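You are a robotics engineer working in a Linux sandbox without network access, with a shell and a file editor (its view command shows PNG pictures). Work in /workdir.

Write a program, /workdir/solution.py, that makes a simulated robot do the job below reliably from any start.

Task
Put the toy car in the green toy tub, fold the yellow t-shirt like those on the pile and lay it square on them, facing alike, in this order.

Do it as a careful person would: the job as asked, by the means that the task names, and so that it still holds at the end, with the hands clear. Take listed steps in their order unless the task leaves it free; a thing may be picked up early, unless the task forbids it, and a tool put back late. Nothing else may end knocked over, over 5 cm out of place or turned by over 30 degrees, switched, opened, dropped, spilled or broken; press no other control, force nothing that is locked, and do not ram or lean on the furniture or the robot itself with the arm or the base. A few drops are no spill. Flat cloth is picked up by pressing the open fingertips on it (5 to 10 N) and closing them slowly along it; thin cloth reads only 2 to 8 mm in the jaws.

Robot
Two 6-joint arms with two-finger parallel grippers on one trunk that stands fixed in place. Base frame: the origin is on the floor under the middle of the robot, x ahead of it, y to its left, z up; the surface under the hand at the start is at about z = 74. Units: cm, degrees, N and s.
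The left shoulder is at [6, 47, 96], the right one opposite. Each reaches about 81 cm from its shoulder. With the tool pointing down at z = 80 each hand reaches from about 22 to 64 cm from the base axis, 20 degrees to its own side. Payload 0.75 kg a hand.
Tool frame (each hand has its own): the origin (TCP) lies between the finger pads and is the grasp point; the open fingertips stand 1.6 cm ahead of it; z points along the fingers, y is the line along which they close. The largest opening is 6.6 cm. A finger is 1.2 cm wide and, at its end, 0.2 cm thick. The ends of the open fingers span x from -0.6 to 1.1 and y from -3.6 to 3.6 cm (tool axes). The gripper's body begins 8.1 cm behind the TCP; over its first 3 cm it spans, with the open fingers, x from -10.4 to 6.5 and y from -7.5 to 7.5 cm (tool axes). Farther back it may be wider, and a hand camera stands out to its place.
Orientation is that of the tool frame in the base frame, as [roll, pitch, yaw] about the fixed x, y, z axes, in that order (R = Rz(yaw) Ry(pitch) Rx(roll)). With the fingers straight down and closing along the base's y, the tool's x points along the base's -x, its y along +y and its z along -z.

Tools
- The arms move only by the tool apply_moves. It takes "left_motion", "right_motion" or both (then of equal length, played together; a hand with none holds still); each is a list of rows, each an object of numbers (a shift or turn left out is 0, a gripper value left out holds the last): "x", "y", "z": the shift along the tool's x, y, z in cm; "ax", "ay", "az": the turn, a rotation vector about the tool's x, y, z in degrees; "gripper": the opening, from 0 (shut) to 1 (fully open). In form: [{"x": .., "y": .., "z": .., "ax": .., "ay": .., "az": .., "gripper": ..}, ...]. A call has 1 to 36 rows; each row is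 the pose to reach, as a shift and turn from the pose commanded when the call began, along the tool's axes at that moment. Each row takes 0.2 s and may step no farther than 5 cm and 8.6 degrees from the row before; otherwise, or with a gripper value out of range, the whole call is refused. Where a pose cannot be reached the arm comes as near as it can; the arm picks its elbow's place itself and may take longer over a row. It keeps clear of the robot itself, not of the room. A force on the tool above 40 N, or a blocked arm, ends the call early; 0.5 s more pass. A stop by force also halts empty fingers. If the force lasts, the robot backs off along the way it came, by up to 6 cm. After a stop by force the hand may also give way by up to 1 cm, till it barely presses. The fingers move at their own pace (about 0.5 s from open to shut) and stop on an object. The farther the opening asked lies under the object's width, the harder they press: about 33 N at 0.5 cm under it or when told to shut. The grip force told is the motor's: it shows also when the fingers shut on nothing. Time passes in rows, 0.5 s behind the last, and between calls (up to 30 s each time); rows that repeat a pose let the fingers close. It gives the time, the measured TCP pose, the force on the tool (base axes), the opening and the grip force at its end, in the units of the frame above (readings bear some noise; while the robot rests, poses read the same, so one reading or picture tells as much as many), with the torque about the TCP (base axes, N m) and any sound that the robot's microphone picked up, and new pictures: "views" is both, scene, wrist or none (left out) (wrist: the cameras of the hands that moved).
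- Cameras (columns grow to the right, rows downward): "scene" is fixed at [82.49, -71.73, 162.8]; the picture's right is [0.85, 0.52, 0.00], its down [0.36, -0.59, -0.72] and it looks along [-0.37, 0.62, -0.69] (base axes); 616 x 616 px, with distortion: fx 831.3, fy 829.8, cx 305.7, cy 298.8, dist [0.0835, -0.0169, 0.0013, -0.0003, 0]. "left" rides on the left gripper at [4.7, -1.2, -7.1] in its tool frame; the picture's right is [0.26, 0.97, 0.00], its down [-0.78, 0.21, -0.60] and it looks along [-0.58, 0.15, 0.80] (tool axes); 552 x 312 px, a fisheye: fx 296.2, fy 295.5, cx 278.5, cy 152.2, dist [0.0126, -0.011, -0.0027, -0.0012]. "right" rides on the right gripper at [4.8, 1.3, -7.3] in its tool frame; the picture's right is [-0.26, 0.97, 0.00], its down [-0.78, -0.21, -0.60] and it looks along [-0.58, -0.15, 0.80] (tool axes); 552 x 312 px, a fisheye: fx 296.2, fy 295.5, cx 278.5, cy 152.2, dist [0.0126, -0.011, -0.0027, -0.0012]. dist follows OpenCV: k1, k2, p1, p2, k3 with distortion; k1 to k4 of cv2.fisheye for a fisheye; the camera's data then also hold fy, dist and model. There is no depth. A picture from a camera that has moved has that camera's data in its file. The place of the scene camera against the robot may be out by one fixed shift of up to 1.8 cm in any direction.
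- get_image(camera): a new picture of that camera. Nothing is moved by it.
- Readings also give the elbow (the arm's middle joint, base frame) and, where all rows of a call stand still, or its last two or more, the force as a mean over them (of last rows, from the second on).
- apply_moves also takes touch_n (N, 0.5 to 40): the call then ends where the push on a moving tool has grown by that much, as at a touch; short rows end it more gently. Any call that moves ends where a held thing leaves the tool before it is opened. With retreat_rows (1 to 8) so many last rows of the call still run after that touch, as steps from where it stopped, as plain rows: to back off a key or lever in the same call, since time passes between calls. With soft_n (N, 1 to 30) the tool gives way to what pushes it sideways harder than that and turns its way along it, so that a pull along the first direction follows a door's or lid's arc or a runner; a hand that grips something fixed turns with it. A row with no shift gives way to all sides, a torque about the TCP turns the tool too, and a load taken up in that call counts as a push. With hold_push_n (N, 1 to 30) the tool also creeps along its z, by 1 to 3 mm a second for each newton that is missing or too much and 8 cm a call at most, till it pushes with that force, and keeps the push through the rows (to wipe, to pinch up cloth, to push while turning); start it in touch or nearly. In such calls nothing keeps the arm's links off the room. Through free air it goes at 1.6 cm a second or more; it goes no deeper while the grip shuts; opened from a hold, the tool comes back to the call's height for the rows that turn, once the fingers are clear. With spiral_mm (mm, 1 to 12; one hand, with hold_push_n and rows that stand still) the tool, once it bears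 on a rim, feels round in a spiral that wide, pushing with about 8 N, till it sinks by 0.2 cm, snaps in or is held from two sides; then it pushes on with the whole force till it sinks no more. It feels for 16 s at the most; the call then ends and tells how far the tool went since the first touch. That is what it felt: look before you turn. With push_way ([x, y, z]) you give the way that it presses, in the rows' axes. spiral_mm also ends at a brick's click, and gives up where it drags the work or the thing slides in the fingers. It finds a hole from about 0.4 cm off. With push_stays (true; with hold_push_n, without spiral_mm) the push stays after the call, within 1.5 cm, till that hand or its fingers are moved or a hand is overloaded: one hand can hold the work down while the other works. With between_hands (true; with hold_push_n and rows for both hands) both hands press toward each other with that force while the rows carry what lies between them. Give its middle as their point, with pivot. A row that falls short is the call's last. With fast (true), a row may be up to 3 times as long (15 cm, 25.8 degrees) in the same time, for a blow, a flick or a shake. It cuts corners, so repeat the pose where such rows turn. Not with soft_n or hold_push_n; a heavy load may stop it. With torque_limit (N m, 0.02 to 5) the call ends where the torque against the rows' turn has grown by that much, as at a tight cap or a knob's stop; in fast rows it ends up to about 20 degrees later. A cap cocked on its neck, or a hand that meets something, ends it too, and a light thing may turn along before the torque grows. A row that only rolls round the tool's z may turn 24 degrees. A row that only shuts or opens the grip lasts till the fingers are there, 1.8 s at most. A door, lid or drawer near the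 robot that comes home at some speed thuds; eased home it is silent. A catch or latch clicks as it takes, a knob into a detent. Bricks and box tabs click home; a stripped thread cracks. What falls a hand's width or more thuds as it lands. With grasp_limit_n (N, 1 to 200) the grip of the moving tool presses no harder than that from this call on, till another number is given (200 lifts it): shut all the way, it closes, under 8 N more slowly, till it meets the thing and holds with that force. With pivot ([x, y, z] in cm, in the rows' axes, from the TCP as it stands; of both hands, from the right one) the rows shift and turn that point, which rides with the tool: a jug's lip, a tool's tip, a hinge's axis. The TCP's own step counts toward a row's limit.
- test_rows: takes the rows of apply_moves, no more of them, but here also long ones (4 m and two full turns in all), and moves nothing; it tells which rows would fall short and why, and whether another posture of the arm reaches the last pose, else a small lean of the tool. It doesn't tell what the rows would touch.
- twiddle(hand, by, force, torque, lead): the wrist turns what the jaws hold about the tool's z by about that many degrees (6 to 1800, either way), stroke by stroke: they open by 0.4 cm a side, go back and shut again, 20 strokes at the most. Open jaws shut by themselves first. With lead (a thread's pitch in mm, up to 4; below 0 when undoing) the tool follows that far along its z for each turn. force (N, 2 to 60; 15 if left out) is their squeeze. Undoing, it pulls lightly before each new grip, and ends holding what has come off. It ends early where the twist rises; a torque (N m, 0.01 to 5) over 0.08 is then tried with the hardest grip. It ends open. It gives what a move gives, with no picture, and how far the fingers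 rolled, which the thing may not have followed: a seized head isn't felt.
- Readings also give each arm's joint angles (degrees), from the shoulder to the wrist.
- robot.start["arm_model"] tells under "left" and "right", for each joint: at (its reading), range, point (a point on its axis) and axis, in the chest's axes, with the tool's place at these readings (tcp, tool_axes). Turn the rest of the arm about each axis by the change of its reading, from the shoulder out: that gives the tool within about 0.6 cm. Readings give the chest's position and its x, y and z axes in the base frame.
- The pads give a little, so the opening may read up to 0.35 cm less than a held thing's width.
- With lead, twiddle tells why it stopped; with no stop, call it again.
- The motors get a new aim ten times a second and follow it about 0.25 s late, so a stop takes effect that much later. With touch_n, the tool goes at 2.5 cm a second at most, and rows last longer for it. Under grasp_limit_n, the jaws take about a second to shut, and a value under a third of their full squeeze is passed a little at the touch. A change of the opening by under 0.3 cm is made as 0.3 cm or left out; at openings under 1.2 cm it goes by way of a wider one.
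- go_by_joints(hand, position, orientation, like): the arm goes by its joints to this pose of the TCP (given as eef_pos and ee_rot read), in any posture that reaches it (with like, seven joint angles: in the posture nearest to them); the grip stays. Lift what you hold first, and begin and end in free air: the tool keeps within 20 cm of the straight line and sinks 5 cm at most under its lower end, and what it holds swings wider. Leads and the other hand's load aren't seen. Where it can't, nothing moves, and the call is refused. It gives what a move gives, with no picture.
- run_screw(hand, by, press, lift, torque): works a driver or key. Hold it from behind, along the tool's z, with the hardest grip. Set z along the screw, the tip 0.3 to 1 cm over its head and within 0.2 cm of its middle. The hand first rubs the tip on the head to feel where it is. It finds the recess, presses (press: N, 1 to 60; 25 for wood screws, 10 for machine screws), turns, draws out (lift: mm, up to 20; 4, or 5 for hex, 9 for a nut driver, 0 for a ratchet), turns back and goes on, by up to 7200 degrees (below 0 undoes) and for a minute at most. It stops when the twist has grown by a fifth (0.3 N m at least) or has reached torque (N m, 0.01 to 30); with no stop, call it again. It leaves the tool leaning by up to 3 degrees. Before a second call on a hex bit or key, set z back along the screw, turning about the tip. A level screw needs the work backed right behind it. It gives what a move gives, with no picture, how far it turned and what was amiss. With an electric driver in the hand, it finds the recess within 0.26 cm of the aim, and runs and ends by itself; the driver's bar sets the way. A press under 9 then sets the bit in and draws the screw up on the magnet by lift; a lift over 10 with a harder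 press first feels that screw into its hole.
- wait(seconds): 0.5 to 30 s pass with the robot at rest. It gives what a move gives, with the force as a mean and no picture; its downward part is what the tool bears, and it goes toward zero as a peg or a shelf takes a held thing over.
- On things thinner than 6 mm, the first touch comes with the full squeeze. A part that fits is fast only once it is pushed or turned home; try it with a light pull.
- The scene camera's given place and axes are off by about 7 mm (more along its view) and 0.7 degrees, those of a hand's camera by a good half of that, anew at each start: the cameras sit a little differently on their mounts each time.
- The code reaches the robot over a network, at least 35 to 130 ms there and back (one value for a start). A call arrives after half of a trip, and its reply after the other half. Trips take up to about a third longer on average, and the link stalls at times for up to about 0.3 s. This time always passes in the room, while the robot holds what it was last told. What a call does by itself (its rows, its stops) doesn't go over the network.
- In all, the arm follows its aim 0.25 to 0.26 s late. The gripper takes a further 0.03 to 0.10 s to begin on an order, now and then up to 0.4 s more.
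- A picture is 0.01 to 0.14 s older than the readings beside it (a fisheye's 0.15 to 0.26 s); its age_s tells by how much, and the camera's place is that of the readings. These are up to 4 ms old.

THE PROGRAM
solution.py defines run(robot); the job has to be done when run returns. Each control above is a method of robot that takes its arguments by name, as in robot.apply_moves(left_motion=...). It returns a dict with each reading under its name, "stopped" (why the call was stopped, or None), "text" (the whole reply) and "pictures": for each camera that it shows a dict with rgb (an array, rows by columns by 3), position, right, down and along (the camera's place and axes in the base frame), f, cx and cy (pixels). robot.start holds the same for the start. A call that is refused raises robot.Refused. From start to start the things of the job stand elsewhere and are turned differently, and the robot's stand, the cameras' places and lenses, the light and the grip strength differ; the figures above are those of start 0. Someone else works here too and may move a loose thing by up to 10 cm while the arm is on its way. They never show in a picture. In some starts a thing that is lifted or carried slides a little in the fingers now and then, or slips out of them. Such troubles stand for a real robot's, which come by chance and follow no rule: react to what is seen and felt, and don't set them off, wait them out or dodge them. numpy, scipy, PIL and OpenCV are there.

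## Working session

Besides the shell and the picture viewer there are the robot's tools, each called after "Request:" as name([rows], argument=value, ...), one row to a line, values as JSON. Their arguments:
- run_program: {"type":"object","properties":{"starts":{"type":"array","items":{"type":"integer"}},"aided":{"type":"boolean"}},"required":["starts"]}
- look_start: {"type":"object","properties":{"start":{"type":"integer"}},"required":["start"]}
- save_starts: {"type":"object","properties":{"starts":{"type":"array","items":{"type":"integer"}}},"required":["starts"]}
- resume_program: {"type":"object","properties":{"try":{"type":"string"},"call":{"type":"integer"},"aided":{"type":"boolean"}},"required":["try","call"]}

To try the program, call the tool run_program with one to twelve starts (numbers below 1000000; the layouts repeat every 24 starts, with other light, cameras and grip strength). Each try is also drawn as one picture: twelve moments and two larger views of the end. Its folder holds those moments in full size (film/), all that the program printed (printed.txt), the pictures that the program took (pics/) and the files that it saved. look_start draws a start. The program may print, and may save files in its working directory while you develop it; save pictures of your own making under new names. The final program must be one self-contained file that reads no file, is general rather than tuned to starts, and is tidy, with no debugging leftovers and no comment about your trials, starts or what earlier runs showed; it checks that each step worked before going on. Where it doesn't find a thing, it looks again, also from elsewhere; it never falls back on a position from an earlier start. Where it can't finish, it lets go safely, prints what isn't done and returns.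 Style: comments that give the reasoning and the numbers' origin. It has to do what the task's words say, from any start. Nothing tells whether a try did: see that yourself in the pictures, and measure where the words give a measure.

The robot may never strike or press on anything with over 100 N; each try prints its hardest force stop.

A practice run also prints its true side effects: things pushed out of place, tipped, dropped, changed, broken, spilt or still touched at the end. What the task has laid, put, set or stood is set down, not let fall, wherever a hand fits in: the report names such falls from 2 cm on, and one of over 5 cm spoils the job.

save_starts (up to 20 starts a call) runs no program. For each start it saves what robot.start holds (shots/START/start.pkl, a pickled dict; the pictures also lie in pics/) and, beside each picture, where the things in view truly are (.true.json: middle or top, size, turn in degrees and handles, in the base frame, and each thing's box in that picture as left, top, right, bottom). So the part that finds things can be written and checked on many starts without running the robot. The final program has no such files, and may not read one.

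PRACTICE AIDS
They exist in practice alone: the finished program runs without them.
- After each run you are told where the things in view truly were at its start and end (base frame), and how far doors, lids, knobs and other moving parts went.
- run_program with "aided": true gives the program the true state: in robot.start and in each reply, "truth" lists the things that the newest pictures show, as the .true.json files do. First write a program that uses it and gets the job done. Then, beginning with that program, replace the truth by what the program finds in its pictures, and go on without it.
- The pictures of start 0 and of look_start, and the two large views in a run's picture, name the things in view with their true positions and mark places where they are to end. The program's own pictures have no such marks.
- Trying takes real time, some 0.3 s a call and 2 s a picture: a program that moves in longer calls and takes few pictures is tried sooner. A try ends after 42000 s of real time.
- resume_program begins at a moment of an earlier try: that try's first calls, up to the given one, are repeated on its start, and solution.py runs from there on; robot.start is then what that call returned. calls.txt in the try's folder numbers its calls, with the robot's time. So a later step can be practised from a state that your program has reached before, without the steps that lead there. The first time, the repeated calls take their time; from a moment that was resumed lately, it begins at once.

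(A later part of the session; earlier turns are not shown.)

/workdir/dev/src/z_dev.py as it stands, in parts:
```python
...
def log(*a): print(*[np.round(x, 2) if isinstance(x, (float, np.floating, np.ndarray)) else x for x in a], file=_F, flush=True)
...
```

View /workdir/dev/s.jpg

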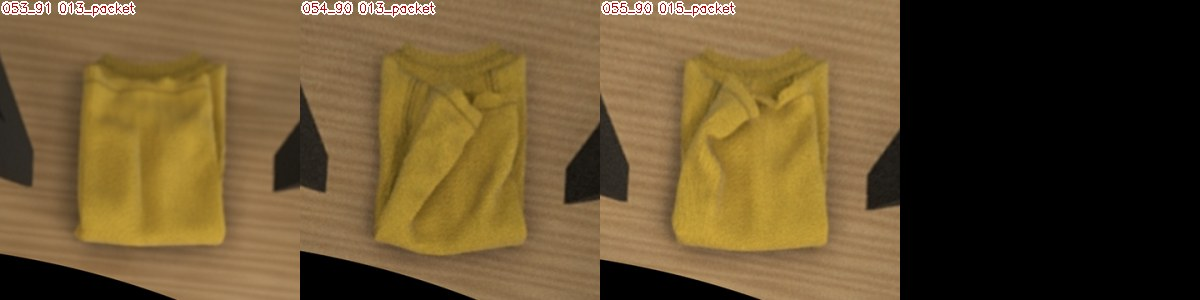

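```bash
cd /workdir; python3 - <<'E'
import glob,re
for d in sorted(glob.glob('/workdir/runs/04[346]_start*')):
    L=open(d+'/log.txt').read().split('\n')
    i=[k for k,l in enumerate(L) if l.startswith('STRIP')]
    if not i: continue
    k=i[0]; own=re.search(r'own (\[\[.*?\], \[.*?\])',L[k+2])[1]; w=re.search(r'width \[([^,]*, [^,]*, [^,]*, [^,]*)',L[k])[1]
    pr=[l for l in L if l.startswith('PROFILE -1')]; 
    cal=[l for l in L if l.startswith('  TRUTH local')][0]
    print(d[14:].replace('start',''),own,'w',w,'|',re.search(r'\[([^,]*, [^,]*)',pr[1])[1],'|',' '.join(l.split()[1] for l in L if l.startswith('PINCH'))[:24], '| cal',cal[19:33])
E
```

```text
043_24 [[2.5, 0.6], [2.1, 1.1] w 15.3, 16.3, 16.8, 17.3 | 7.3, 7.8 | 0.32 0.34 0.32 0.34 0.49 | cal [43.56 -0.13] 
043_25 [[2.1, 1.1], [1.0, 2.3] w 15.5, 16.1, 16.6, 17.0 | 7.2, 7.7 | 0.31 0.31 0.31 0.31 0.48 | cal [43.72  0.15] 
043_26 [[1.8, 1.1], [1.8, 1.1] w 15.6, 16.1, 16.7, 17.0 | 8.0, 8.2 | 0.31 0.32 0.29 0.32 0.65 | cal [43.59  0.6 ] 
043_29 [[2.6, 0.3], [0.9, 2.9] w 14.8, 16.2, 17.5, 18.6 | 7.1, 7.3 | 0.31 0.34 0.31 0.34 0.5  | cal [43.13 -0.24] 
043_31 [[2.2, 0.1], [2.1, -0.3] w 15.6, 16.3, 17.5, 18.0 | 7.6, 8.0 | 0.34 0.35 0.32 0.36 0.62 | cal [43.63  0.16] 
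043_35 [[2.1, 0.1], [3.5, 0.8] w 14.9, 16.5, 17.1, 17.4 | 8.3, 8.8 | 0.33 0.35 0.3 0.35 0.5 0 | cal [43.76  0.23] 
043_36 [[1.6, -2.4], [2.1, 0.1] w 14.3, 15.6, 16.4, 17.4 | 6.0, 6.2 | 0.29 0.34 0.32 0.33 0.51 | cal [43.29 -0.07] 
043_37 [[2.1, -0.2], [2.3, -0.6] w 14.8, 15.9, 17.1, 17.7 | 8.0, 8.0 | 0.31 0.35 0.31 0.35 0.55 | cal [4.381e+01 2.0
043_38 [[1.2, -2.5], [1.7, 0.2] w 15.7, 16.5, 17.3, 17.7 | 8.1, 9.1 | 0.35 0.32 0.32 0.32 0.45 | cal [43.69  0.29] 
043_40 [[1.4, -0.1], [1.7, -0.2] w 15.1, 15.7, 16.5, 16.8 | 7.5, 7.8 | 0.33 0.35 0.3 0.38 0.65  | cal [43.3  -0.42] 
043_45 [[2.5, 0.5], [2.3, -0.0] w 15.4, 16.1, 17.2, 17.9 | 7.6, 7.9 | 0.34 0.36 0.34 0.36 0.7  | cal [43.71 -0.14] 
043_47 [[2.3, 1.4], [1.4, 0.3] w 14.6, 15.8, 16.4, 17.0 | 7.4, 7.9 | 0.3 0.34 0.29 0.32 0.61  | cal [43.35  0.12] 
044_48 [[2.0, -1.4], [1.7, -0.7] w 15.1, 15.8, 16.7, 17.2 | 7.2, 7.9 | 0.3 0.34 0.3 0.3 0.65 0. | cal [43.71 -0.25] 
044_50 [[0.9, -2.1], [1.7, 0.8] w 15.0, 15.8, 16.5, 17.0 | 7.1, 7.6 | 0.29 0.34 0.3 0.3 0.49 0 | cal [43.51  0.59] 
044_51 [[3.0, 2.2], [0.6, 0.9] w 13.8, 14.7, 15.7, 16.4 | 5.8, 6.3 | 0.35 0.31 0.31 0.35 0.51 | cal [43.36 -0.69] 
044_53 [[2.4, -1.2], [0.3, 1.9] w 13.4, 14.4, 15.9, 17.2 | 5.6, 6.1 | 0.34 0.36 0.34 0.36 0.67 | cal [43.33 -0.44] 
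044_54 [[1.9, -0.3], [0.7, 2.6] w 14.9, 15.6, 16.5, 17.3 | 7.8, 8.1 | 0.3 0.33 0.33 0.33 0.53  | cal [43.13 -0.62] 
044_55 [[1.5, -3.0], [1.8, -0.1] w 16.0, 16.9, 17.4, 17.9 | 7.5, 7.7 | 0.3 0.34 0.3 0.34 0.3 0. | cal [43.56  0.31] 
044_59 [[2.5, 1.5], [1.6, 1.4] w 14.5, 15.2, 16.1, 16.6 | 7.1, 7.2 | 0.3 0.32 0.34 0.34 0.48  | cal [43.74  0.19] 
044_60 [[2.8, 2.6], [1.1, 1.6] w 13.7, 14.6, 15.9, 16.3 | 5.4, 6.0 | 0.32 0.32 0.32 0.32 0.48 | cal [43.46 -0.08] 
044_61 [[1.7, -0.4], [2.1, -0.2] w 15.7, 16.2, 17.0, 17.2 | 8.0, 8.3 | 0.3 0.3 0.3 0.34 0.49 0. | cal [43.7  -0.39] 
044_62 [[2.5, 2.9], [0.9, 1.6] w 13.6, 14.8, 16.1, 17.1 | 6.0, 6.5 | 0.31 0.34 0.31 0.32 0.61 | cal [43.59  0.39] 
044_66 [[1.5, -0.5], [1.4, 0.3] w 15.1, 16.0, 16.7, 17.4 | 7.1, 7.6 | 0.33 0.4 0.33 0.36 0.66  | cal [43.22  0.1 ] 
044_71 [[1.4, 0.9], [1.5, 0.5] w 15.6, 16.0, 16.5, 16.9 | 7.9, 8.1 | 0.3 0.34 0.29 0.35 0.67  | cal [43.46  0.26] 
046_72 [[1.9, 0.6], [2.2, 0.0] w 15.3, 16.0, 16.8, 17.4 | 7.9, 8.2 | 0.29 0.32 0.32 0.32 0.5  | cal [4.368e+01 3.0
046_75 [[2.6, 1.8], [0.5, 2.6] w 13.5, 14.3, 15.6, 16.3 | 5.6, 6.1 | 0.35 0.35 0.33 0.4 0.53  | cal [43.28 -0.64] 
046_77 [[1.8, -1.9], [1.9, -0.8] w 14.6, 15.5, 16.7, 17.5 | 7.1, 7.3 | 0.28 0.34 0.31 0.34 0.59 | cal [43.45 -0.37] 
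046_78 [[2.2, 1.2], [0.2, 0.9] w 13.6, 14.4, 15.6, 16.4 | 5.7, 6.3 | 0.34 0.34 0.34 0.36 0.62 | cal [42.98 -0.78] 
046_79 [[2.0, 1.2], [1.0, 3.0] w 13.7, 14.6, 15.2, 16.0 | 6.2, 6.6 | 0.3 0.34 0.3 0.3 0.72 0. | cal [43.69  0.28] 
046_80 [[1.4, 0.1], [1.7, -0.3] w 15.2, 15.9, 16.7, 17.0 | 7.5, 8.0 | 0.3 0.33 0.33 0.33 0.63  | cal [43.47 -0.35] 
046_81 [[1.3, 0.5], [1.5, 0.4] w 15.8, 16.1, 16.8, 17.1 | 8.1, 8.2 | 0.34 0.35 0.34 0.38 0.62 | cal [43.6   0.27] 
046_83 [[3.0, 1.8], [1.0, 1.5] w 14.5, 15.2, 16.2, 16.7 | 7.1, 7.4 | 0.34 0.34 0.31 0.34 0.62 | cal [43.74  0.15] 
046_85 [[1.9, 0.0], [2.4, -0.5] w 15.3, 16.0, 16.5, 16.7 | 8.1, 8.2 | 0.32 0.36 0.32 0.38 0.73 | cal [43.88 -0.15] 
046_90 [[2.4, 0.5], [2.6, 0.3] w 14.6, 15.4, 16.7, 17.8 | 6.9, 7.0 | 0.32 0.34 0.36 0.31 0.52 | cal [43.5   0.18] 
046_91 [[1.1, -1.9], [2.3, -0.6] w 15.9, 16.4, 17.0, 17.6 | 8.3, 8.3 | 0.3 0.33 0.32 0.34 0.65  | cal [43.57 -0.13] 
```

```bash
cd /workdir && wc -l dev/src/*
```

```text
  131 dev/src/a_geometry.py
  266 dev/src/b_arm.py
  186 dev/src/c_vision.py
  152 dev/src/d_car.py
  411 dev/src/e_shirt.py
   60 dev/src/f_run.py
   54 dev/src/z_dev.py
 1260 total
```

```bash
cd /workdir && cat dev/src/a_geometry.py dev/src/b_arm.py
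```

```text
"""Put the toy car in the tub, fold the yellow t-shirt and lay it on the pile.

The left hand moves the car. The right hand does all the cloth work, since it alone
reaches both the shirt and the pile. The shirt lies face down, so its sides and then
its hem are folded onto its back, and the packet is turned over on its way to the pile.
Lengths are in cm and angles in degrees.
"""
import cv2
import numpy as np
from scipy.optimize import least_squares
from scipy.spatial.transform import Rotation
from scipy.stats import theilslopes

UP = np.array([0.0, 0.0, 1.0])
TABLE = 74.0        # height of the work top, from the robot's description
TIP = 1.6           # the fingertips stand this far ahead of the TCP
JAWS = 6.6          # the largest opening
# The front of the gripper's body and the ends of the open fingers, in tool axes from the fingertips.
BODY = np.array([(x, y, -8.1 - TIP) for x in (-10.4, -2, 6.5) for y in (-7.5, 7.5)])
HAND = np.vstack([BODY, [(0, -3.6, 0), (0, 3.6, 0)]])
STAND = 18.2, 87.0  # the robot keeps its hands out of the space behind this x and under this z


class Unfinished(Exception):
    """A step could not be done; the message tells why."""


# ---------------------------------------------------------------- geometry

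def unit(vector):
    vector = np.asarray(vector, float)
    return vector / np.linalg.norm(vector)


def wrap(angle, period=360.0):
    return (angle + period / 2) % period - period / 2


def heading(yaw):
    return np.array([np.cos(np.radians(yaw)), np.sin(np.radians(yaw)), 0.0])


def azimuth(vector):
    return np.degrees(np.arctan2(vector[1], vector[0]))


def turned(rotvec):
    return Rotation.from_rotvec(rotvec).as_matrix()


def spin(axis, angle):
    return turned(unit(axis) * np.radians(angle))


def tool(yaw, lean=0.0, roll=0.0):
    """Tool axes with the fingers down and the jaws closing across the azimuth `yaw`.

    `lean` points the fingers toward that azimuth, `roll` toward its left.
    """
    return spin(UP, yaw) @ spin([1, 0, 0], roll) @ spin([0, -1, 0], lean) @ np.diag([-1.0, 1.0, -1.0])


class Frame:
    """A flat frame on the table: `a` runs along the azimuth `yaw`, `b` to its left."""

    def __init__(self, origin, yaw):
        self.origin = np.array(origin[:2], float)
        self.yaw = wrap(yaw)
        self.ahead, self.left = heading(yaw), heading(yaw + 90)
        self.axes = np.array([self.ahead[:2], self.left[:2]])

    def at(self, a, b, z=TABLE):
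        return np.append(self.origin + np.array([a, b]) @ self.axes, z)

    def local(self, points):
        return (np.asarray(points)[..., :2] - self.origin) @ self.axes.T

    def moved(self, a, b, turn=0.0):
        return Frame(self.at(a, b), self.yaw + turn)


def mirrored(half):
    """The closed outline, counter-clockwise, whose left half (b >= 0) is given from near to far."""
    half = np.array(half, float)
    return np.vstack([half * [1, -1], half[::-1]])


def segments(chain):
    """Starts, spans and outward normals of the pieces of a counter-clockwise chain of points."""
    starts, spans = chain[:-1], np.diff(chain, axis=0)
    real = np.linalg.norm(spans, axis=1) > 1e-6
    starts, spans = starts[real], spans[real]
    return starts, spans, spans[:, ::-1] * [1, -1] / np.linalg.norm(spans, axis=1)[:, None]


def nearest_pieces(chain, points, normals):
    """For each edge point: distance to the nearest piece that faces its way, that piece's
    normal, and the offset along this normal."""
    starts, spans, outward = segments(chain)
    offsets = points[:, None] - starts
    share = np.clip((offsets * spans).sum(2) / (spans ** 2).sum(1), 0, 1)
    distance = np.linalg.norm(offsets - share[..., None] * spans, axis=2)
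    distance[normals @ outward.T < 0.7] += 100.0        # over 45 degrees apart: another edge
    rows, piece = np.arange(len(points)), distance.argmin(1)
    return distance[rows, piece], outward[piece], (offsets[rows, piece] * outward[piece]).sum(1)


def register(chain, edge, frame, gate=5.0):
    """Shift and turn `frame` until `chain` lies on the seen edge.

    Returns the frame and the share of the chain's length that has seen edge on it.
    """
    points, normals = edge
    if len(points) < 10:
        return frame, 0.0
    middle = chain.mean(0)
    for reach in np.geomspace(gate, 0.8, 12):           # narrow the gate as the fit settles
        local = frame.local(points)
        distance, outward, offset = nearest_pieces(chain, local, normals @ frame.axes.T)
        weight = (distance < reach) / (1 + (2 * offset / reach) ** 2)
        lever = local - middle
        slopes = np.c_[outward, lever[:, 0] * outward[:, 1] - lever[:, 1] * outward[:, 0]]
        damping = np.diag([2.0, 2.0, 100.0])            # what no edge shows stays as it was
        a, b, turn = np.linalg.solve(slopes.T * weight @ slopes + damping, slopes.T @ (weight * offset))
        frame = frame.moved(*(middle + [a, b]), np.degrees(turn)).moved(*-middle)
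    starts, spans, _ = segments(chain)
    marks = np.vstack([start + span * np.arange(0, 1, 0.5 / np.linalg.norm(span))[:, None]
                       for start, span in zip(starts, spans)])
    gaps = np.linalg.norm(marks[:, None] - frame.local(points), axis=2).min(1)
    return frame, float((gaps < 0.8).mean())


# ---------------------------------------------------------------- arms

class Arm:
    """One arm. Poses are (fingertip point, tool axes) as they truly are in the room.

    The readings come from the motors and are some degrees off. `fault` holds the offsets of
    the six joints, the hand camera's shift and turn on its mount, and a shift of the whole
    arm; `calibrate` finds them, and every pose is converted with them.
    """

    # How large these faults are expected to be. The wrist's are the "2 to 6 degrees" of the
    # robot's description; the others keep the fingertips within its "some millimetres".
    spread = np.array([0.7, 0.7, 1.0, 2.5, 3.0, 3.0] + [0.3] * 3 + [0.4] * 3 + [0.35, 0.35, 0.7])

    def __init__(self, robot, side):
        self.robot, self.side, self.reply = robot, side, robot.start
        model = robot.start["arm_model"][side]
        joints = np.array(model["point"], float)
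        self.shoulder = joints[1] + robot.start["chest position"]
        self.upper = np.linalg.norm(joints[3] - joints[1])
        self.fore = np.linalg.norm(joints[5] - joints[3])
        self.hand = np.linalg.norm(model["tcp"] - joints[5]) + TIP
        self.fault = np.zeros(15)
        self.aim = self.reading()       # rows count from the commanded pose, so keep track of it
        self.grip = 1.0
        self.obstacles = {}             # the frames of things to keep clear of, by their kind
        tip, axes = self.aim
        self.lens = axes.T @ (robot.start["pictures"][side]["position"] - tip)
        # The joints' offsets leave the fingertips about right in the middle of the work space.
        middle = np.array([45.0, self.shoulder[1] / 2, 85.0])
        _, hinges, pivots = self.posture(middle, tool(0))
        self.neutral = np.cross(hinges, middle - pivots).T

    # -- kinematics

    def posture(self, tip, axes):
        """(span to the wrist, forearm roll, wrist pitch, hand roll), joint axes, points on them."""
        wrist = tip - self.hand * axes[:, 2]
        out = wrist - self.shoulder
        span = np.linalg.norm(out)
        level = unit(out * [1, 1, 0])
        across = np.cross(UP, level)
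        cosine = (self.upper ** 2 + span ** 2 - self.fore ** 2) / (2 * self.upper * span)
        rise = np.arcsin(out[2] / span) + np.arccos(np.clip(cosine, -1, 1))
        elbow = self.shoulder + self.upper * (np.cos(rise) * level + np.sin(rise) * UP)
        fore, fingers = unit(wrist - elbow), axes[:, 2]
        hinge = unit(np.cross(fore, fingers) + 1e-9 * across)
        angles = np.degrees([np.arctan2(np.cross(across, hinge) @ fore, across @ hinge),
                             np.arccos(np.clip(fore @ fingers, -1, 1)),
                             np.arctan2(np.cross(hinge, axes[:, 1]) @ fingers, hinge @ axes[:, 1])])
        return ((span, *angles), np.array([UP, across, across, fore, hinge, fingers]),
                np.array([self.shoulder, self.shoulder, elbow, wrist, wrist, wrist]))

    def gain(self, pose, camera=None):
        """The matrix from `fault` to the shift and turn of the fingertips, or of the camera."""
        _, hinges, pivots = self.posture(*pose)
        point = pose[0] if camera is None else camera
        gain = np.zeros((6, 15))
        gain[:3, :6] = np.radians(np.cross(hinges, point - pivots).T - self.neutral)
        gain[3:, :6] = np.radians(hinges.T)
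        gain[:3, 12:] = np.eye(3)
        if camera is not None:
            gain[:3, 6:9], gain[3:, 9:12] = pose[1], np.radians(pose[1])
        return gain

    def convert(self, pose, sign):
        """From a pose as read to the true one (sign 1), or back (sign -1)."""
        error = sign * self.gain(pose) @ self.fault
        return pose[0] + error[:3], turned(error[3:]) @ pose[1]

    def reaches(self, tip, axes, span=58.0):
        """Whether the pose is well inside the joints' ranges. The arm is 60.6 long to the
        wrist; near that stretch it sags, and its reckoned force nears the 40 N stop."""
        (length, fore_roll, pitch, hand_roll), _, _ = self.posture(*self.convert((tip, axes), -1))
        hand = tip + HAND @ axes.T
        on_stand = np.any((hand[:, 0] < STAND[0]) & (hand[:, 2] < STAND[1]))
        return (14 < length < span and 12 < pitch < 118 and abs(fore_roll) < 140 and abs(hand_roll) < 165
                and not on_stand and (tip + BODY @ axes.T)[:, 2].min() > TABLE + 0.2)

    def bumps(self, tip, axes):
        """Whether the gripper's body comes within 4 cm of an obstacle's sides and 1 cm of its top."""
        body = tip + BODY @ axes.T
        return any(np.any(np.all(np.abs(frame.local(body)) < [kind.length / 2 + 4, kind.width / 2 + 4], axis=1)
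                          & (body[:, 2] < kind.height + 1.5))
                   for kind, frame in self.obstacles.items())

    def tilted(self, tip, axes, span=58.0):
        """The least lean from or toward the shoulder that brings the pose in reach, and that pose."""
        across = heading(azimuth(tip - self.shoulder) - 90)
        for lean in sorted(range(-44, 90, 2), key=abs):
            if self.reaches(tip, spin(across, lean) @ axes, span):
                return abs(lean), (tip, spin(across, lean) @ axes)
        return np.inf, None

    def stance(self, tip, yaw, roll=0.0, lean=0.0, most=46):
        """The pose at `tip`, tilted no more than the reach asks. The hand gives up its roll
        rather than tilt by more than `most` degrees, or bump into something."""
        options = []
        for share in np.linspace(1, 0, 11 if roll else 2):
            cost, pose = self.tilted(tip, tool(yaw, lean, roll * share), 58.5 - 0.5 * share)
            options.append((cost + 100 * bool(pose and self.bumps(*pose)), pose))
            if options[-1][0] <= most:
                break
        pose = min(options, key=lambda option: option[0])[1]
        if pose is None:
            raise Unfinished("the %s hand doesn't reach %s" % (self.side, np.round(tip)))
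        return pose

    def level_stance(self, tip, yaw, roll=0.0):
        """As `stance`, with both fingertips at one height; if need be the jaws give up some of
        their yaw for it. Beyond 45 degrees of lean the gripper's body would near the table."""
        radial = wrap(azimuth(tip - self.shoulder) - yaw, 180)
        for share in np.linspace(0, 1, 5):
            for lean in sorted(range(-44, 45, 2), key=abs):
                axes = tool(yaw + share * radial, lean, roll)
                if self.reaches(tip, axes, 58 + share):
                    return tip, axes
        raise Unfinished("the %s hand doesn't reach %s" % (self.side, np.round(tip)))

    # -- readings

    def reading(self):
        axes = Rotation.from_euler("xyz", self.reply[self.side + "_ee_rot"], degrees=True).as_matrix()
        return np.array(self.reply[self.side + "_eef_pos"], float) + TIP * axes[:, 2], axes

    def pose(self):
        return self.convert(self.reading(), 1)

    def goal(self):
        return self.convert(self.aim, 1)

    def opening(self):
        return self.reply[self.side + "_opening"]

    def squeeze(self):
        return self.reply[self.side + "_grasp_force"]

    # -- moves

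    def send(self, poses, **options):
        """One call through poses given as read. Returns whether it ran to its end."""
        tip, axes = self.aim
        rows = []
        for point, turn in poses:
            shift = axes.T @ (point - tip) - TIP * (axes.T @ turn[:, 2] - UP)
            rotvec = np.degrees(Rotation.from_matrix(axes.T @ turn).as_rotvec())
            values = [*shift, *rotvec, self.grip]
            rows.append(dict(zip(("x", "y", "z", "ax", "ay", "az", "gripper"), map(float, values))))
        self.reply = self.robot.apply_moves(**{self.side + "_motion": rows}, **options)
        dev_call(self, poses[-1], options)  #DEV
        self.aim = poses[-1]
        if self.reply["stopped"] or "out of reach" in self.reply["text"]:
            self.aim = self.reading()
            return False
        if "hold_push_n" in options:    # the aim has crept to about 0.8 under the hand
            self.aim = np.append(self.aim[0][:2], self.reading()[0][2] - 0.8), self.aim[1]
        return True

    def move(self, *poses, opening=None, step=4.0, turn=7.0, rest=0, **options):
        """Go through the poses on straight lines, by `step` cm and `turn` degrees a row at most."""
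        if opening is not None:
            self.grip = min(1.0, opening / JAWS)
        rows, (tip, axes) = [], self.aim
        for pose in poses:
            to_tip, to_axes = self.convert(pose, -1)
            rotvec = Rotation.from_matrix(axes.T @ to_axes).as_rotvec()
            count = int(np.ceil(max(np.linalg.norm(to_tip - tip) / step,
                                    np.degrees(np.linalg.norm(rotvec)) / turn, 1e-6)))
            rows += [(tip + (to_tip - tip) * k, axes @ turned(rotvec * k))
                     for k in np.arange(1, count + 1) / count]
            tip, axes = to_tip, to_axes
        rows += [(tip, axes)] * rest
        return all(self.send(rows[i:i + 36], **options) for i in range(0, len(rows), 36))

    def stay(self, rows, opening=None, **options):
        return self.move(opening=opening, rest=rows, **options)

    def pushing(self, force):
        """The options for a push straight down."""
        return dict(hold_push_n=force, push_way=[float(v) for v in self.aim[1].T @ -UP])

    def shortfall(self, tip):
        """What friction and sag have left between the fingertips and `tip`."""
        return tip - self.pose()[0]

    def travel(self, pose, opening=None):
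        """Go to a pose through free air: first up, then over, then down."""
        clear = TABLE + 10.0            # over the tub, the pile and the robot's own stand
        for _ in range(3):              # friction alone can set off a force stop
            start, way = self.goal(), []
            if np.linalg.norm((pose[0] - start[0])[:2]) > 3 or np.trace(pose[1].T @ start[1]) < 2.5:
                first, last = (self.raised(end, max(clear, end[0][2])) for end in (start, pose))
                way = [first] * int(start[0][2] < clear - 1) + [self.midway(first, last), last]
            if self.move(*way, pose, opening=opening, rest=1):
                return
        raise Unfinished("the %s arm is blocked: %s" % (self.side, self.reply["stopped"]))

    def midway(self, first, last):
        """The pose between two, with the hand's roll halfway: its joint can't pass 180 degrees."""
        tip, fingers = (first[0] + last[0]) / 2, unit(first[1][:, 2] + last[1][:, 2])
        axes = Rotation.align_vectors([fingers, first[1][:, 1]], [UP, [0, 1, 0]], [1e4, 1])[0].as_matrix()
        rolls = [self.posture(*pose)[0][3] for pose in (first, last, (tip, axes))]
        return tip, axes @ spin(UP, (rolls[0] + rolls[1]) / 2 - rolls[2])

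    def raised(self, pose, height):
        """The pose lifted to `height`, and drawn toward the shoulder if that keeps it in reach."""
        tip = np.append(pose[0][:2], height)
        inward = unit((self.shoulder - tip) * [1, 1, 0])
        back = next((d for d in range(10) if self.reaches(tip + d * inward, pose[1], 58.5)), 0)
        return tip + back * inward, pose[1]

    # -- looking

    def look(self, target, yaw, distance, slant=0.0):
        """A picture with `target` between the open fingertips, from about `distance` away and
        `slant` degrees off the vertical, or as near to that as the arm reaches."""
        sight = unit(-self.lens)
        offset = np.degrees(np.arctan2(-sight[0], sight[2]))
        wishes = sorted((nearer + 0.4 * abs(more) + 0.1 * abs(swing), nearer, more, swing)
                        for nearer in np.arange(0, distance / 3, 2)
                        for more in range(-20, 45, 4) for swing in (0, -25, 25))
        for _, nearer, more, swing in wishes:
            axes = tool(yaw + swing, slant + more - offset)
            tip = target - axes @ sight * (distance - nearer - np.linalg.norm(self.lens))
            if tip[0] > min(STAND[0] + 4, target[0] - 1) and self.reaches(tip, axes, 57.0):
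                self.travel((tip, axes), opening=JAWS)
                # A push leaves the commanded height uncertain; here it is seen free of load.
                self.aim = self.aim[0] + 0.5 * UP * (self.reading()[0] - self.aim[0]), self.aim[1]
                return self.picture()
        raise Unfinished("the %s hand can't look at %s" % (self.side, np.round(target)))

    def picture(self):
        reply = self.robot.get_image(camera=self.side)
        dev_picture(self, reply)  #DEV
        return self.view(reply)

    def view(self, reply):
        picture = reply["pictures"][self.side]
        return View(picture, self, self.gain(self.reading(), np.array(picture["position"])))

    def park(self):
        """Set down what the jaws may still hold, and go out of the way."""
        if self.grip == 0:
            tip, axes = self.goal()
            self.move((np.append(tip[:2], TABLE + 1.5), axes), step=0.5, touch_n=12)
            self.stay(3, opening=self.opening() + 2)
        self.travel(self.stance(np.array([32.0, 0.8 * self.shoulder[1], TABLE + 24]), 0), opening=JAWS)


class SceneCamera:
    """The fixed camera; `fault` is its shift (up to 1.8 + 0.7 cm) and turn (0.7 degrees)."""

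    spread = np.array([1.3] * 3 + [0.6] * 3)

    def __init__(self, robot):
        self.robot, self.fault = robot, np.zeros(6)

    def picture(self):
        reply = self.robot.get_image(camera="scene")
        dev_picture(None, reply)  #DEV
        return self.view(reply)

    def view(self, reply):
        return View(reply["pictures"]["scene"], self, np.diag([1.0] * 3 + [np.radians(1)] * 3))
```

```bash
cd /workdir && cat dev/src/c_vision.py
```

```text
# ---------------------------------------------------------------- seeing

class View:
    """A picture with its camera, placed by what its owner's `fault` is at the time of use."""

    def __init__(self, picture, owner, gain):
        self.owner, self.gain = owner, gain
        self.rgb = picture["rgb"]  #DEV
        self.told = (np.array(picture["position"], float),
                     np.array([picture[name] for name in ("right", "down", "along")], float))
        self.focal = picture["f"]
        self.matrix = np.array([[picture["f"], 0, picture["cx"]], [0, picture["fy"], picture["cy"]], [0, 0, 1.0]])
        self.dist = np.array(picture["dist"], float)
        self.fisheye = picture["model"] == "fisheye"
        self.sort_colours(picture["rgb"])

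    def sort_colours(self, rgb):
        """Sort the pixels by colour ratios, which shadows leave alone. In logarithms,
        green / blue is about 0.4 on wood and 1.0 on the shirt, red / green 0.25 on both,
        0.9 on red paint, -0.4 on the tub and -0.25 on the blue shirt."""
        red, green, blue = (cv2.GaussianBlur(rgb.astype(np.float32), (0, 0), 0.8) + 3).transpose(2, 0, 1)
        redness, yellowness = np.log(red / green), np.log(green / blue)
        bright = np.maximum(np.maximum(red, green), blue)
        warm = (redness > 0.03) & (redness < 0.5) & (bright > 50)
        values, limit = yellowness[warm & (yellowness > 0.2)], 0.68
        for _ in range(5):      # the colour cast differs, so put the limit midway between the two
            low, high = values[values < limit], values[values > limit]
            if min(len(low), len(high)) > 500:
                limit = np.clip((np.median(low) + np.median(high)) / 2, 0.56, 0.8)
        masks = {"yellow": warm & (yellowness > limit),
                 "red": (redness > 0.62) & (yellowness < 0.75) & (bright > 45),
                 "green": (redness < -0.1) & (yellowness > 0.55) & (bright > 35),
                 "blue": (redness < -0.03) & (yellowness < -0.1) & (bright > 45)}
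        self.masks = {name: cv2.morphologyEx(mask.astype(np.uint8), cv2.MORPH_OPEN, np.ones((3, 3)))
                      for name, mask in masks.items()}
        # The robot is dark grey. Where it shows, the picture tells nothing about the table.
        grey = (bright < 0.55 * np.percentile(bright, 75)) & (np.abs(redness) + np.abs(yellowness) < 0.75)
        dark = (grey | (bright < 35)) & ~(masks["blue"] & (yellowness < -0.2))
        self.hidden = cv2.morphologyEx(dark.astype(np.uint8), cv2.MORPH_OPEN, np.ones((5, 5)))
        self.hidden = cv2.dilate(self.hidden, np.ones((9, 9)))
        self.hidden[:3] = self.hidden[-3:] = self.hidden[:, :3] = self.hidden[:, -3:] = 1

    def camera(self):
        error = self.gain @ self.owner.fault
        return self.told[0] + error[:3], self.told[1] @ turned(error[3:]).T

    def rays(self, pixels):
        """Unit rays in the camera's axes."""
        pixels = np.asarray(pixels, float).reshape(-1, 1, 2)
        undistort = cv2.fisheye.undistortPoints if self.fisheye else cv2.undistortPoints
        rays = np.c_[undistort(pixels, self.matrix, self.dist)[:, 0], np.ones(len(pixels))]
        return rays / np.linalg.norm(rays, axis=1)[:, None]

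    def ground(self, rays, height):
        """Where the rays meet the level plane at `height`, and how far off that is."""
        position, axes = self.camera()
        rays = rays @ axes
        ranges = (height - position[2]) / np.minimum(rays[:, 2], -0.05)
        return position[:2] + rays[:, :2] * ranges[:, None], ranges

    def pixels(self, points):
        """Where points of the room show in the picture; far outside it if they don't."""
        position, axes = self.camera()
        local = (points.reshape(-1, 3) - position) @ axes.T
        outside = local[:, 2] < (0.4 if self.fisheye else 0.8) * np.linalg.norm(local, axis=1)
        local[outside] = UP
        project = cv2.fisheye.projectPoints if self.fisheye else cv2.projectPoints
        pixels = project(local[:, None], np.zeros(3), np.zeros(3), self.matrix, self.dist)[0][:, 0]
        pixels[outside] = -1000
        return pixels.reshape(*points.shape[:-1], 2).astype(np.float32)

    def border(self, colour):
        """Rays through the outer border of the colour's patches, and through pixels just outside it."""
        mask = self.masks[colour]
        contours = [c[:, 0] for c in cv2.findContours(mask, cv2.RETR_EXTERNAL, cv2.CHAIN_APPROX_NONE)[0]
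                    if cv2.contourArea(c) > 200]
        inner, outer = [np.zeros((0, 2))], [np.zeros((0, 2))]
        for contour in contours:
            along = np.roll(contour, -3, 0) - np.roll(contour, 3, 0) + 1e-3
            along /= np.linalg.norm(along, axis=1)[:, None]
            seen = self.hidden[contour[:, 1], contour[:, 0]] == 0
            # The border runs half a pixel outside the patch's last pixels.
            pixels = (contour + 0.5 * along[:, ::-1] * [-1, 1])[seen]
            inner.append(pixels)
            outer.append(pixels + along[seen])
        inner, outer = np.vstack(inner), np.vstack(outer)
        return (self.rays(inner), self.rays(outer)) if len(inner) else (np.zeros((0, 3)),) * 2

    def on_plane(self, border, height):
        """A border's points on the plane at `height`, their outward normals and their ranges."""
        points, ranges = self.ground(border[0], height)
        along = self.ground(border[1], height)[0] - points
        return points, along[:, ::-1] * [1, -1] / (np.linalg.norm(along, axis=1)[:, None] + 1e-9), ranges


def seen_edge(views, colour, height):
    """The colour's border in all the views, as points on a level plane and outward normals."""
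    parts = [view.on_plane(view.border(colour), height) for view in views]
    return np.vstack([part[0] for part in parts]), np.vstack([part[1] for part in parts])


class Plan:
    """The views' votes on a level grid: above 0 where the colour shows, below 0 where another does."""

    def __init__(self, views, colour, height, frame, half_size, cell):
        self.frame, self.cell = frame, cell
        self.half = np.round(np.array(half_size) / cell).astype(int)
        a, b = np.meshgrid(*(np.arange(-n, n + 1) * cell for n in self.half))
        points = np.dstack([frame.origin + np.dstack([a, b]) @ frame.axes, np.full(a.shape, height)])
        self.votes = np.zeros(a.shape, np.float32)
        for view in views:
            vote = np.where(view.masks[colour], 1, np.where(view.hidden, 0, -1)).astype(np.float32)
            self.votes += cv2.remap(vote, view.pixels(points), None, cv2.INTER_NEAREST)

    def place(self, column, row, turn):
        return self.frame.moved(*(np.array([column, row]) - self.half) * self.cell, turn)

    def patches(self, gap):
        """(frame at the middle, along the long side; length; width; area) of each patch, with
        gaps up to `gap` wide closed."""
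        kernel = cv2.getStructuringElement(cv2.MORPH_ELLIPSE, (int(gap / self.cell) | 1,) * 2)
        mask = cv2.morphologyEx((self.votes > 0).astype(np.uint8), cv2.MORPH_CLOSE, kernel)
        found = []
        for contour in cv2.findContours(mask, cv2.RETR_EXTERNAL, cv2.CHAIN_APPROX_NONE)[0]:
            middle, (length, width), turn = cv2.minAreaRect(contour)
            if width > length:
                length, width, turn = width, length, turn + 90
            found.append((self.place(*middle, turn), (length + 1) * self.cell, (width + 1) * self.cell,
                          cv2.contourArea(contour) * self.cell ** 2))
        return found

    def best_match(self, outline):
        """The frame in which the outline covers most of the colour and least of anything else."""
        middle = outline.mean(0)
        radius = int(np.linalg.norm(outline - middle, axis=1).max() / self.cell) + 2
        votes = np.where(self.votes > 0, 2.0, np.sign(self.votes)).astype(np.float32)
        best = -np.inf, None
        for turn in range(0, 360, 4):
            corners = (outline - middle) @ Frame([0, 0], turn).axes / self.cell + radius
            shape = cv2.fillPoly(np.zeros((2 * radius + 1,) * 2, np.float32), [np.round(corners).astype(np.int32)], 1)
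            _, score, _, place = cv2.minMaxLoc(cv2.filter2D(votes, -1, shape, borderType=cv2.BORDER_CONSTANT))
            if score > best[0]:
                best = score, self.place(*place, turn).moved(*-middle)
        return best[1]


def whole_table(views, colour, height, cell):
    """A plan of all that either hand can reach."""
    return Plan(views, colour, height, Frame([48, 0], 0), (40, 100), cell)


def calibrate(views, outline, frame, height):
    """Find the faults of the views' owners, and the frame of a flat yellow thing of known outline.

    Returns that frame and each view's remaining misfit in pixels.
    """
    owners = list(dict.fromkeys(view.owner for view in views))
    spread = np.concatenate([owner.spread for owner in owners])
    cuts = np.cumsum([len(owner.spread) for owner in owners])[:-1]
    borders = [(view, view.border("yellow")) for view in views]
    borders = [(view, [rays[::len(rays) // 70 + 1] for rays in border])
               for view, border in borders if len(border[0]) > 60]

    def misfits(guess):
        for owner, fault in zip(owners, np.split(guess[3:] * spread, cuts)):
            owner.fault = fault
        place, found = frame.moved(*guess[:3]), []
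        for view, border in borders:
            points, normals, ranges = view.on_plane(border, height)
            distance, _, offset = nearest_pieces(outline, place.local(points), normals @ place.axes.T)
            found.append(np.sign(offset) * distance * view.focal / ranges)
        return found

    def residuals(guess, scale):
        pixels = np.concatenate(misfits(guess))
        softened = np.sign(pixels) * scale * np.sqrt(np.log1p((pixels / scale) ** 2))
        return np.append(softened / 3, guess[3:])   # neighbouring points share their error: 3 px each

    if not borders:
        return frame, [np.inf]
    guess = np.zeros(3 + len(spread))
    for scale in (15, 5, 1.5):      # 4 degrees at the wrist are 20 px; strays are weighed down by steps
        guess = least_squares(residuals, guess, args=(scale,), max_nfev=12, ftol=1e-3).x
    return frame.moved(*guess[:3]), [float(np.median(np.abs(misfit))) for misfit in misfits(guess)]
```

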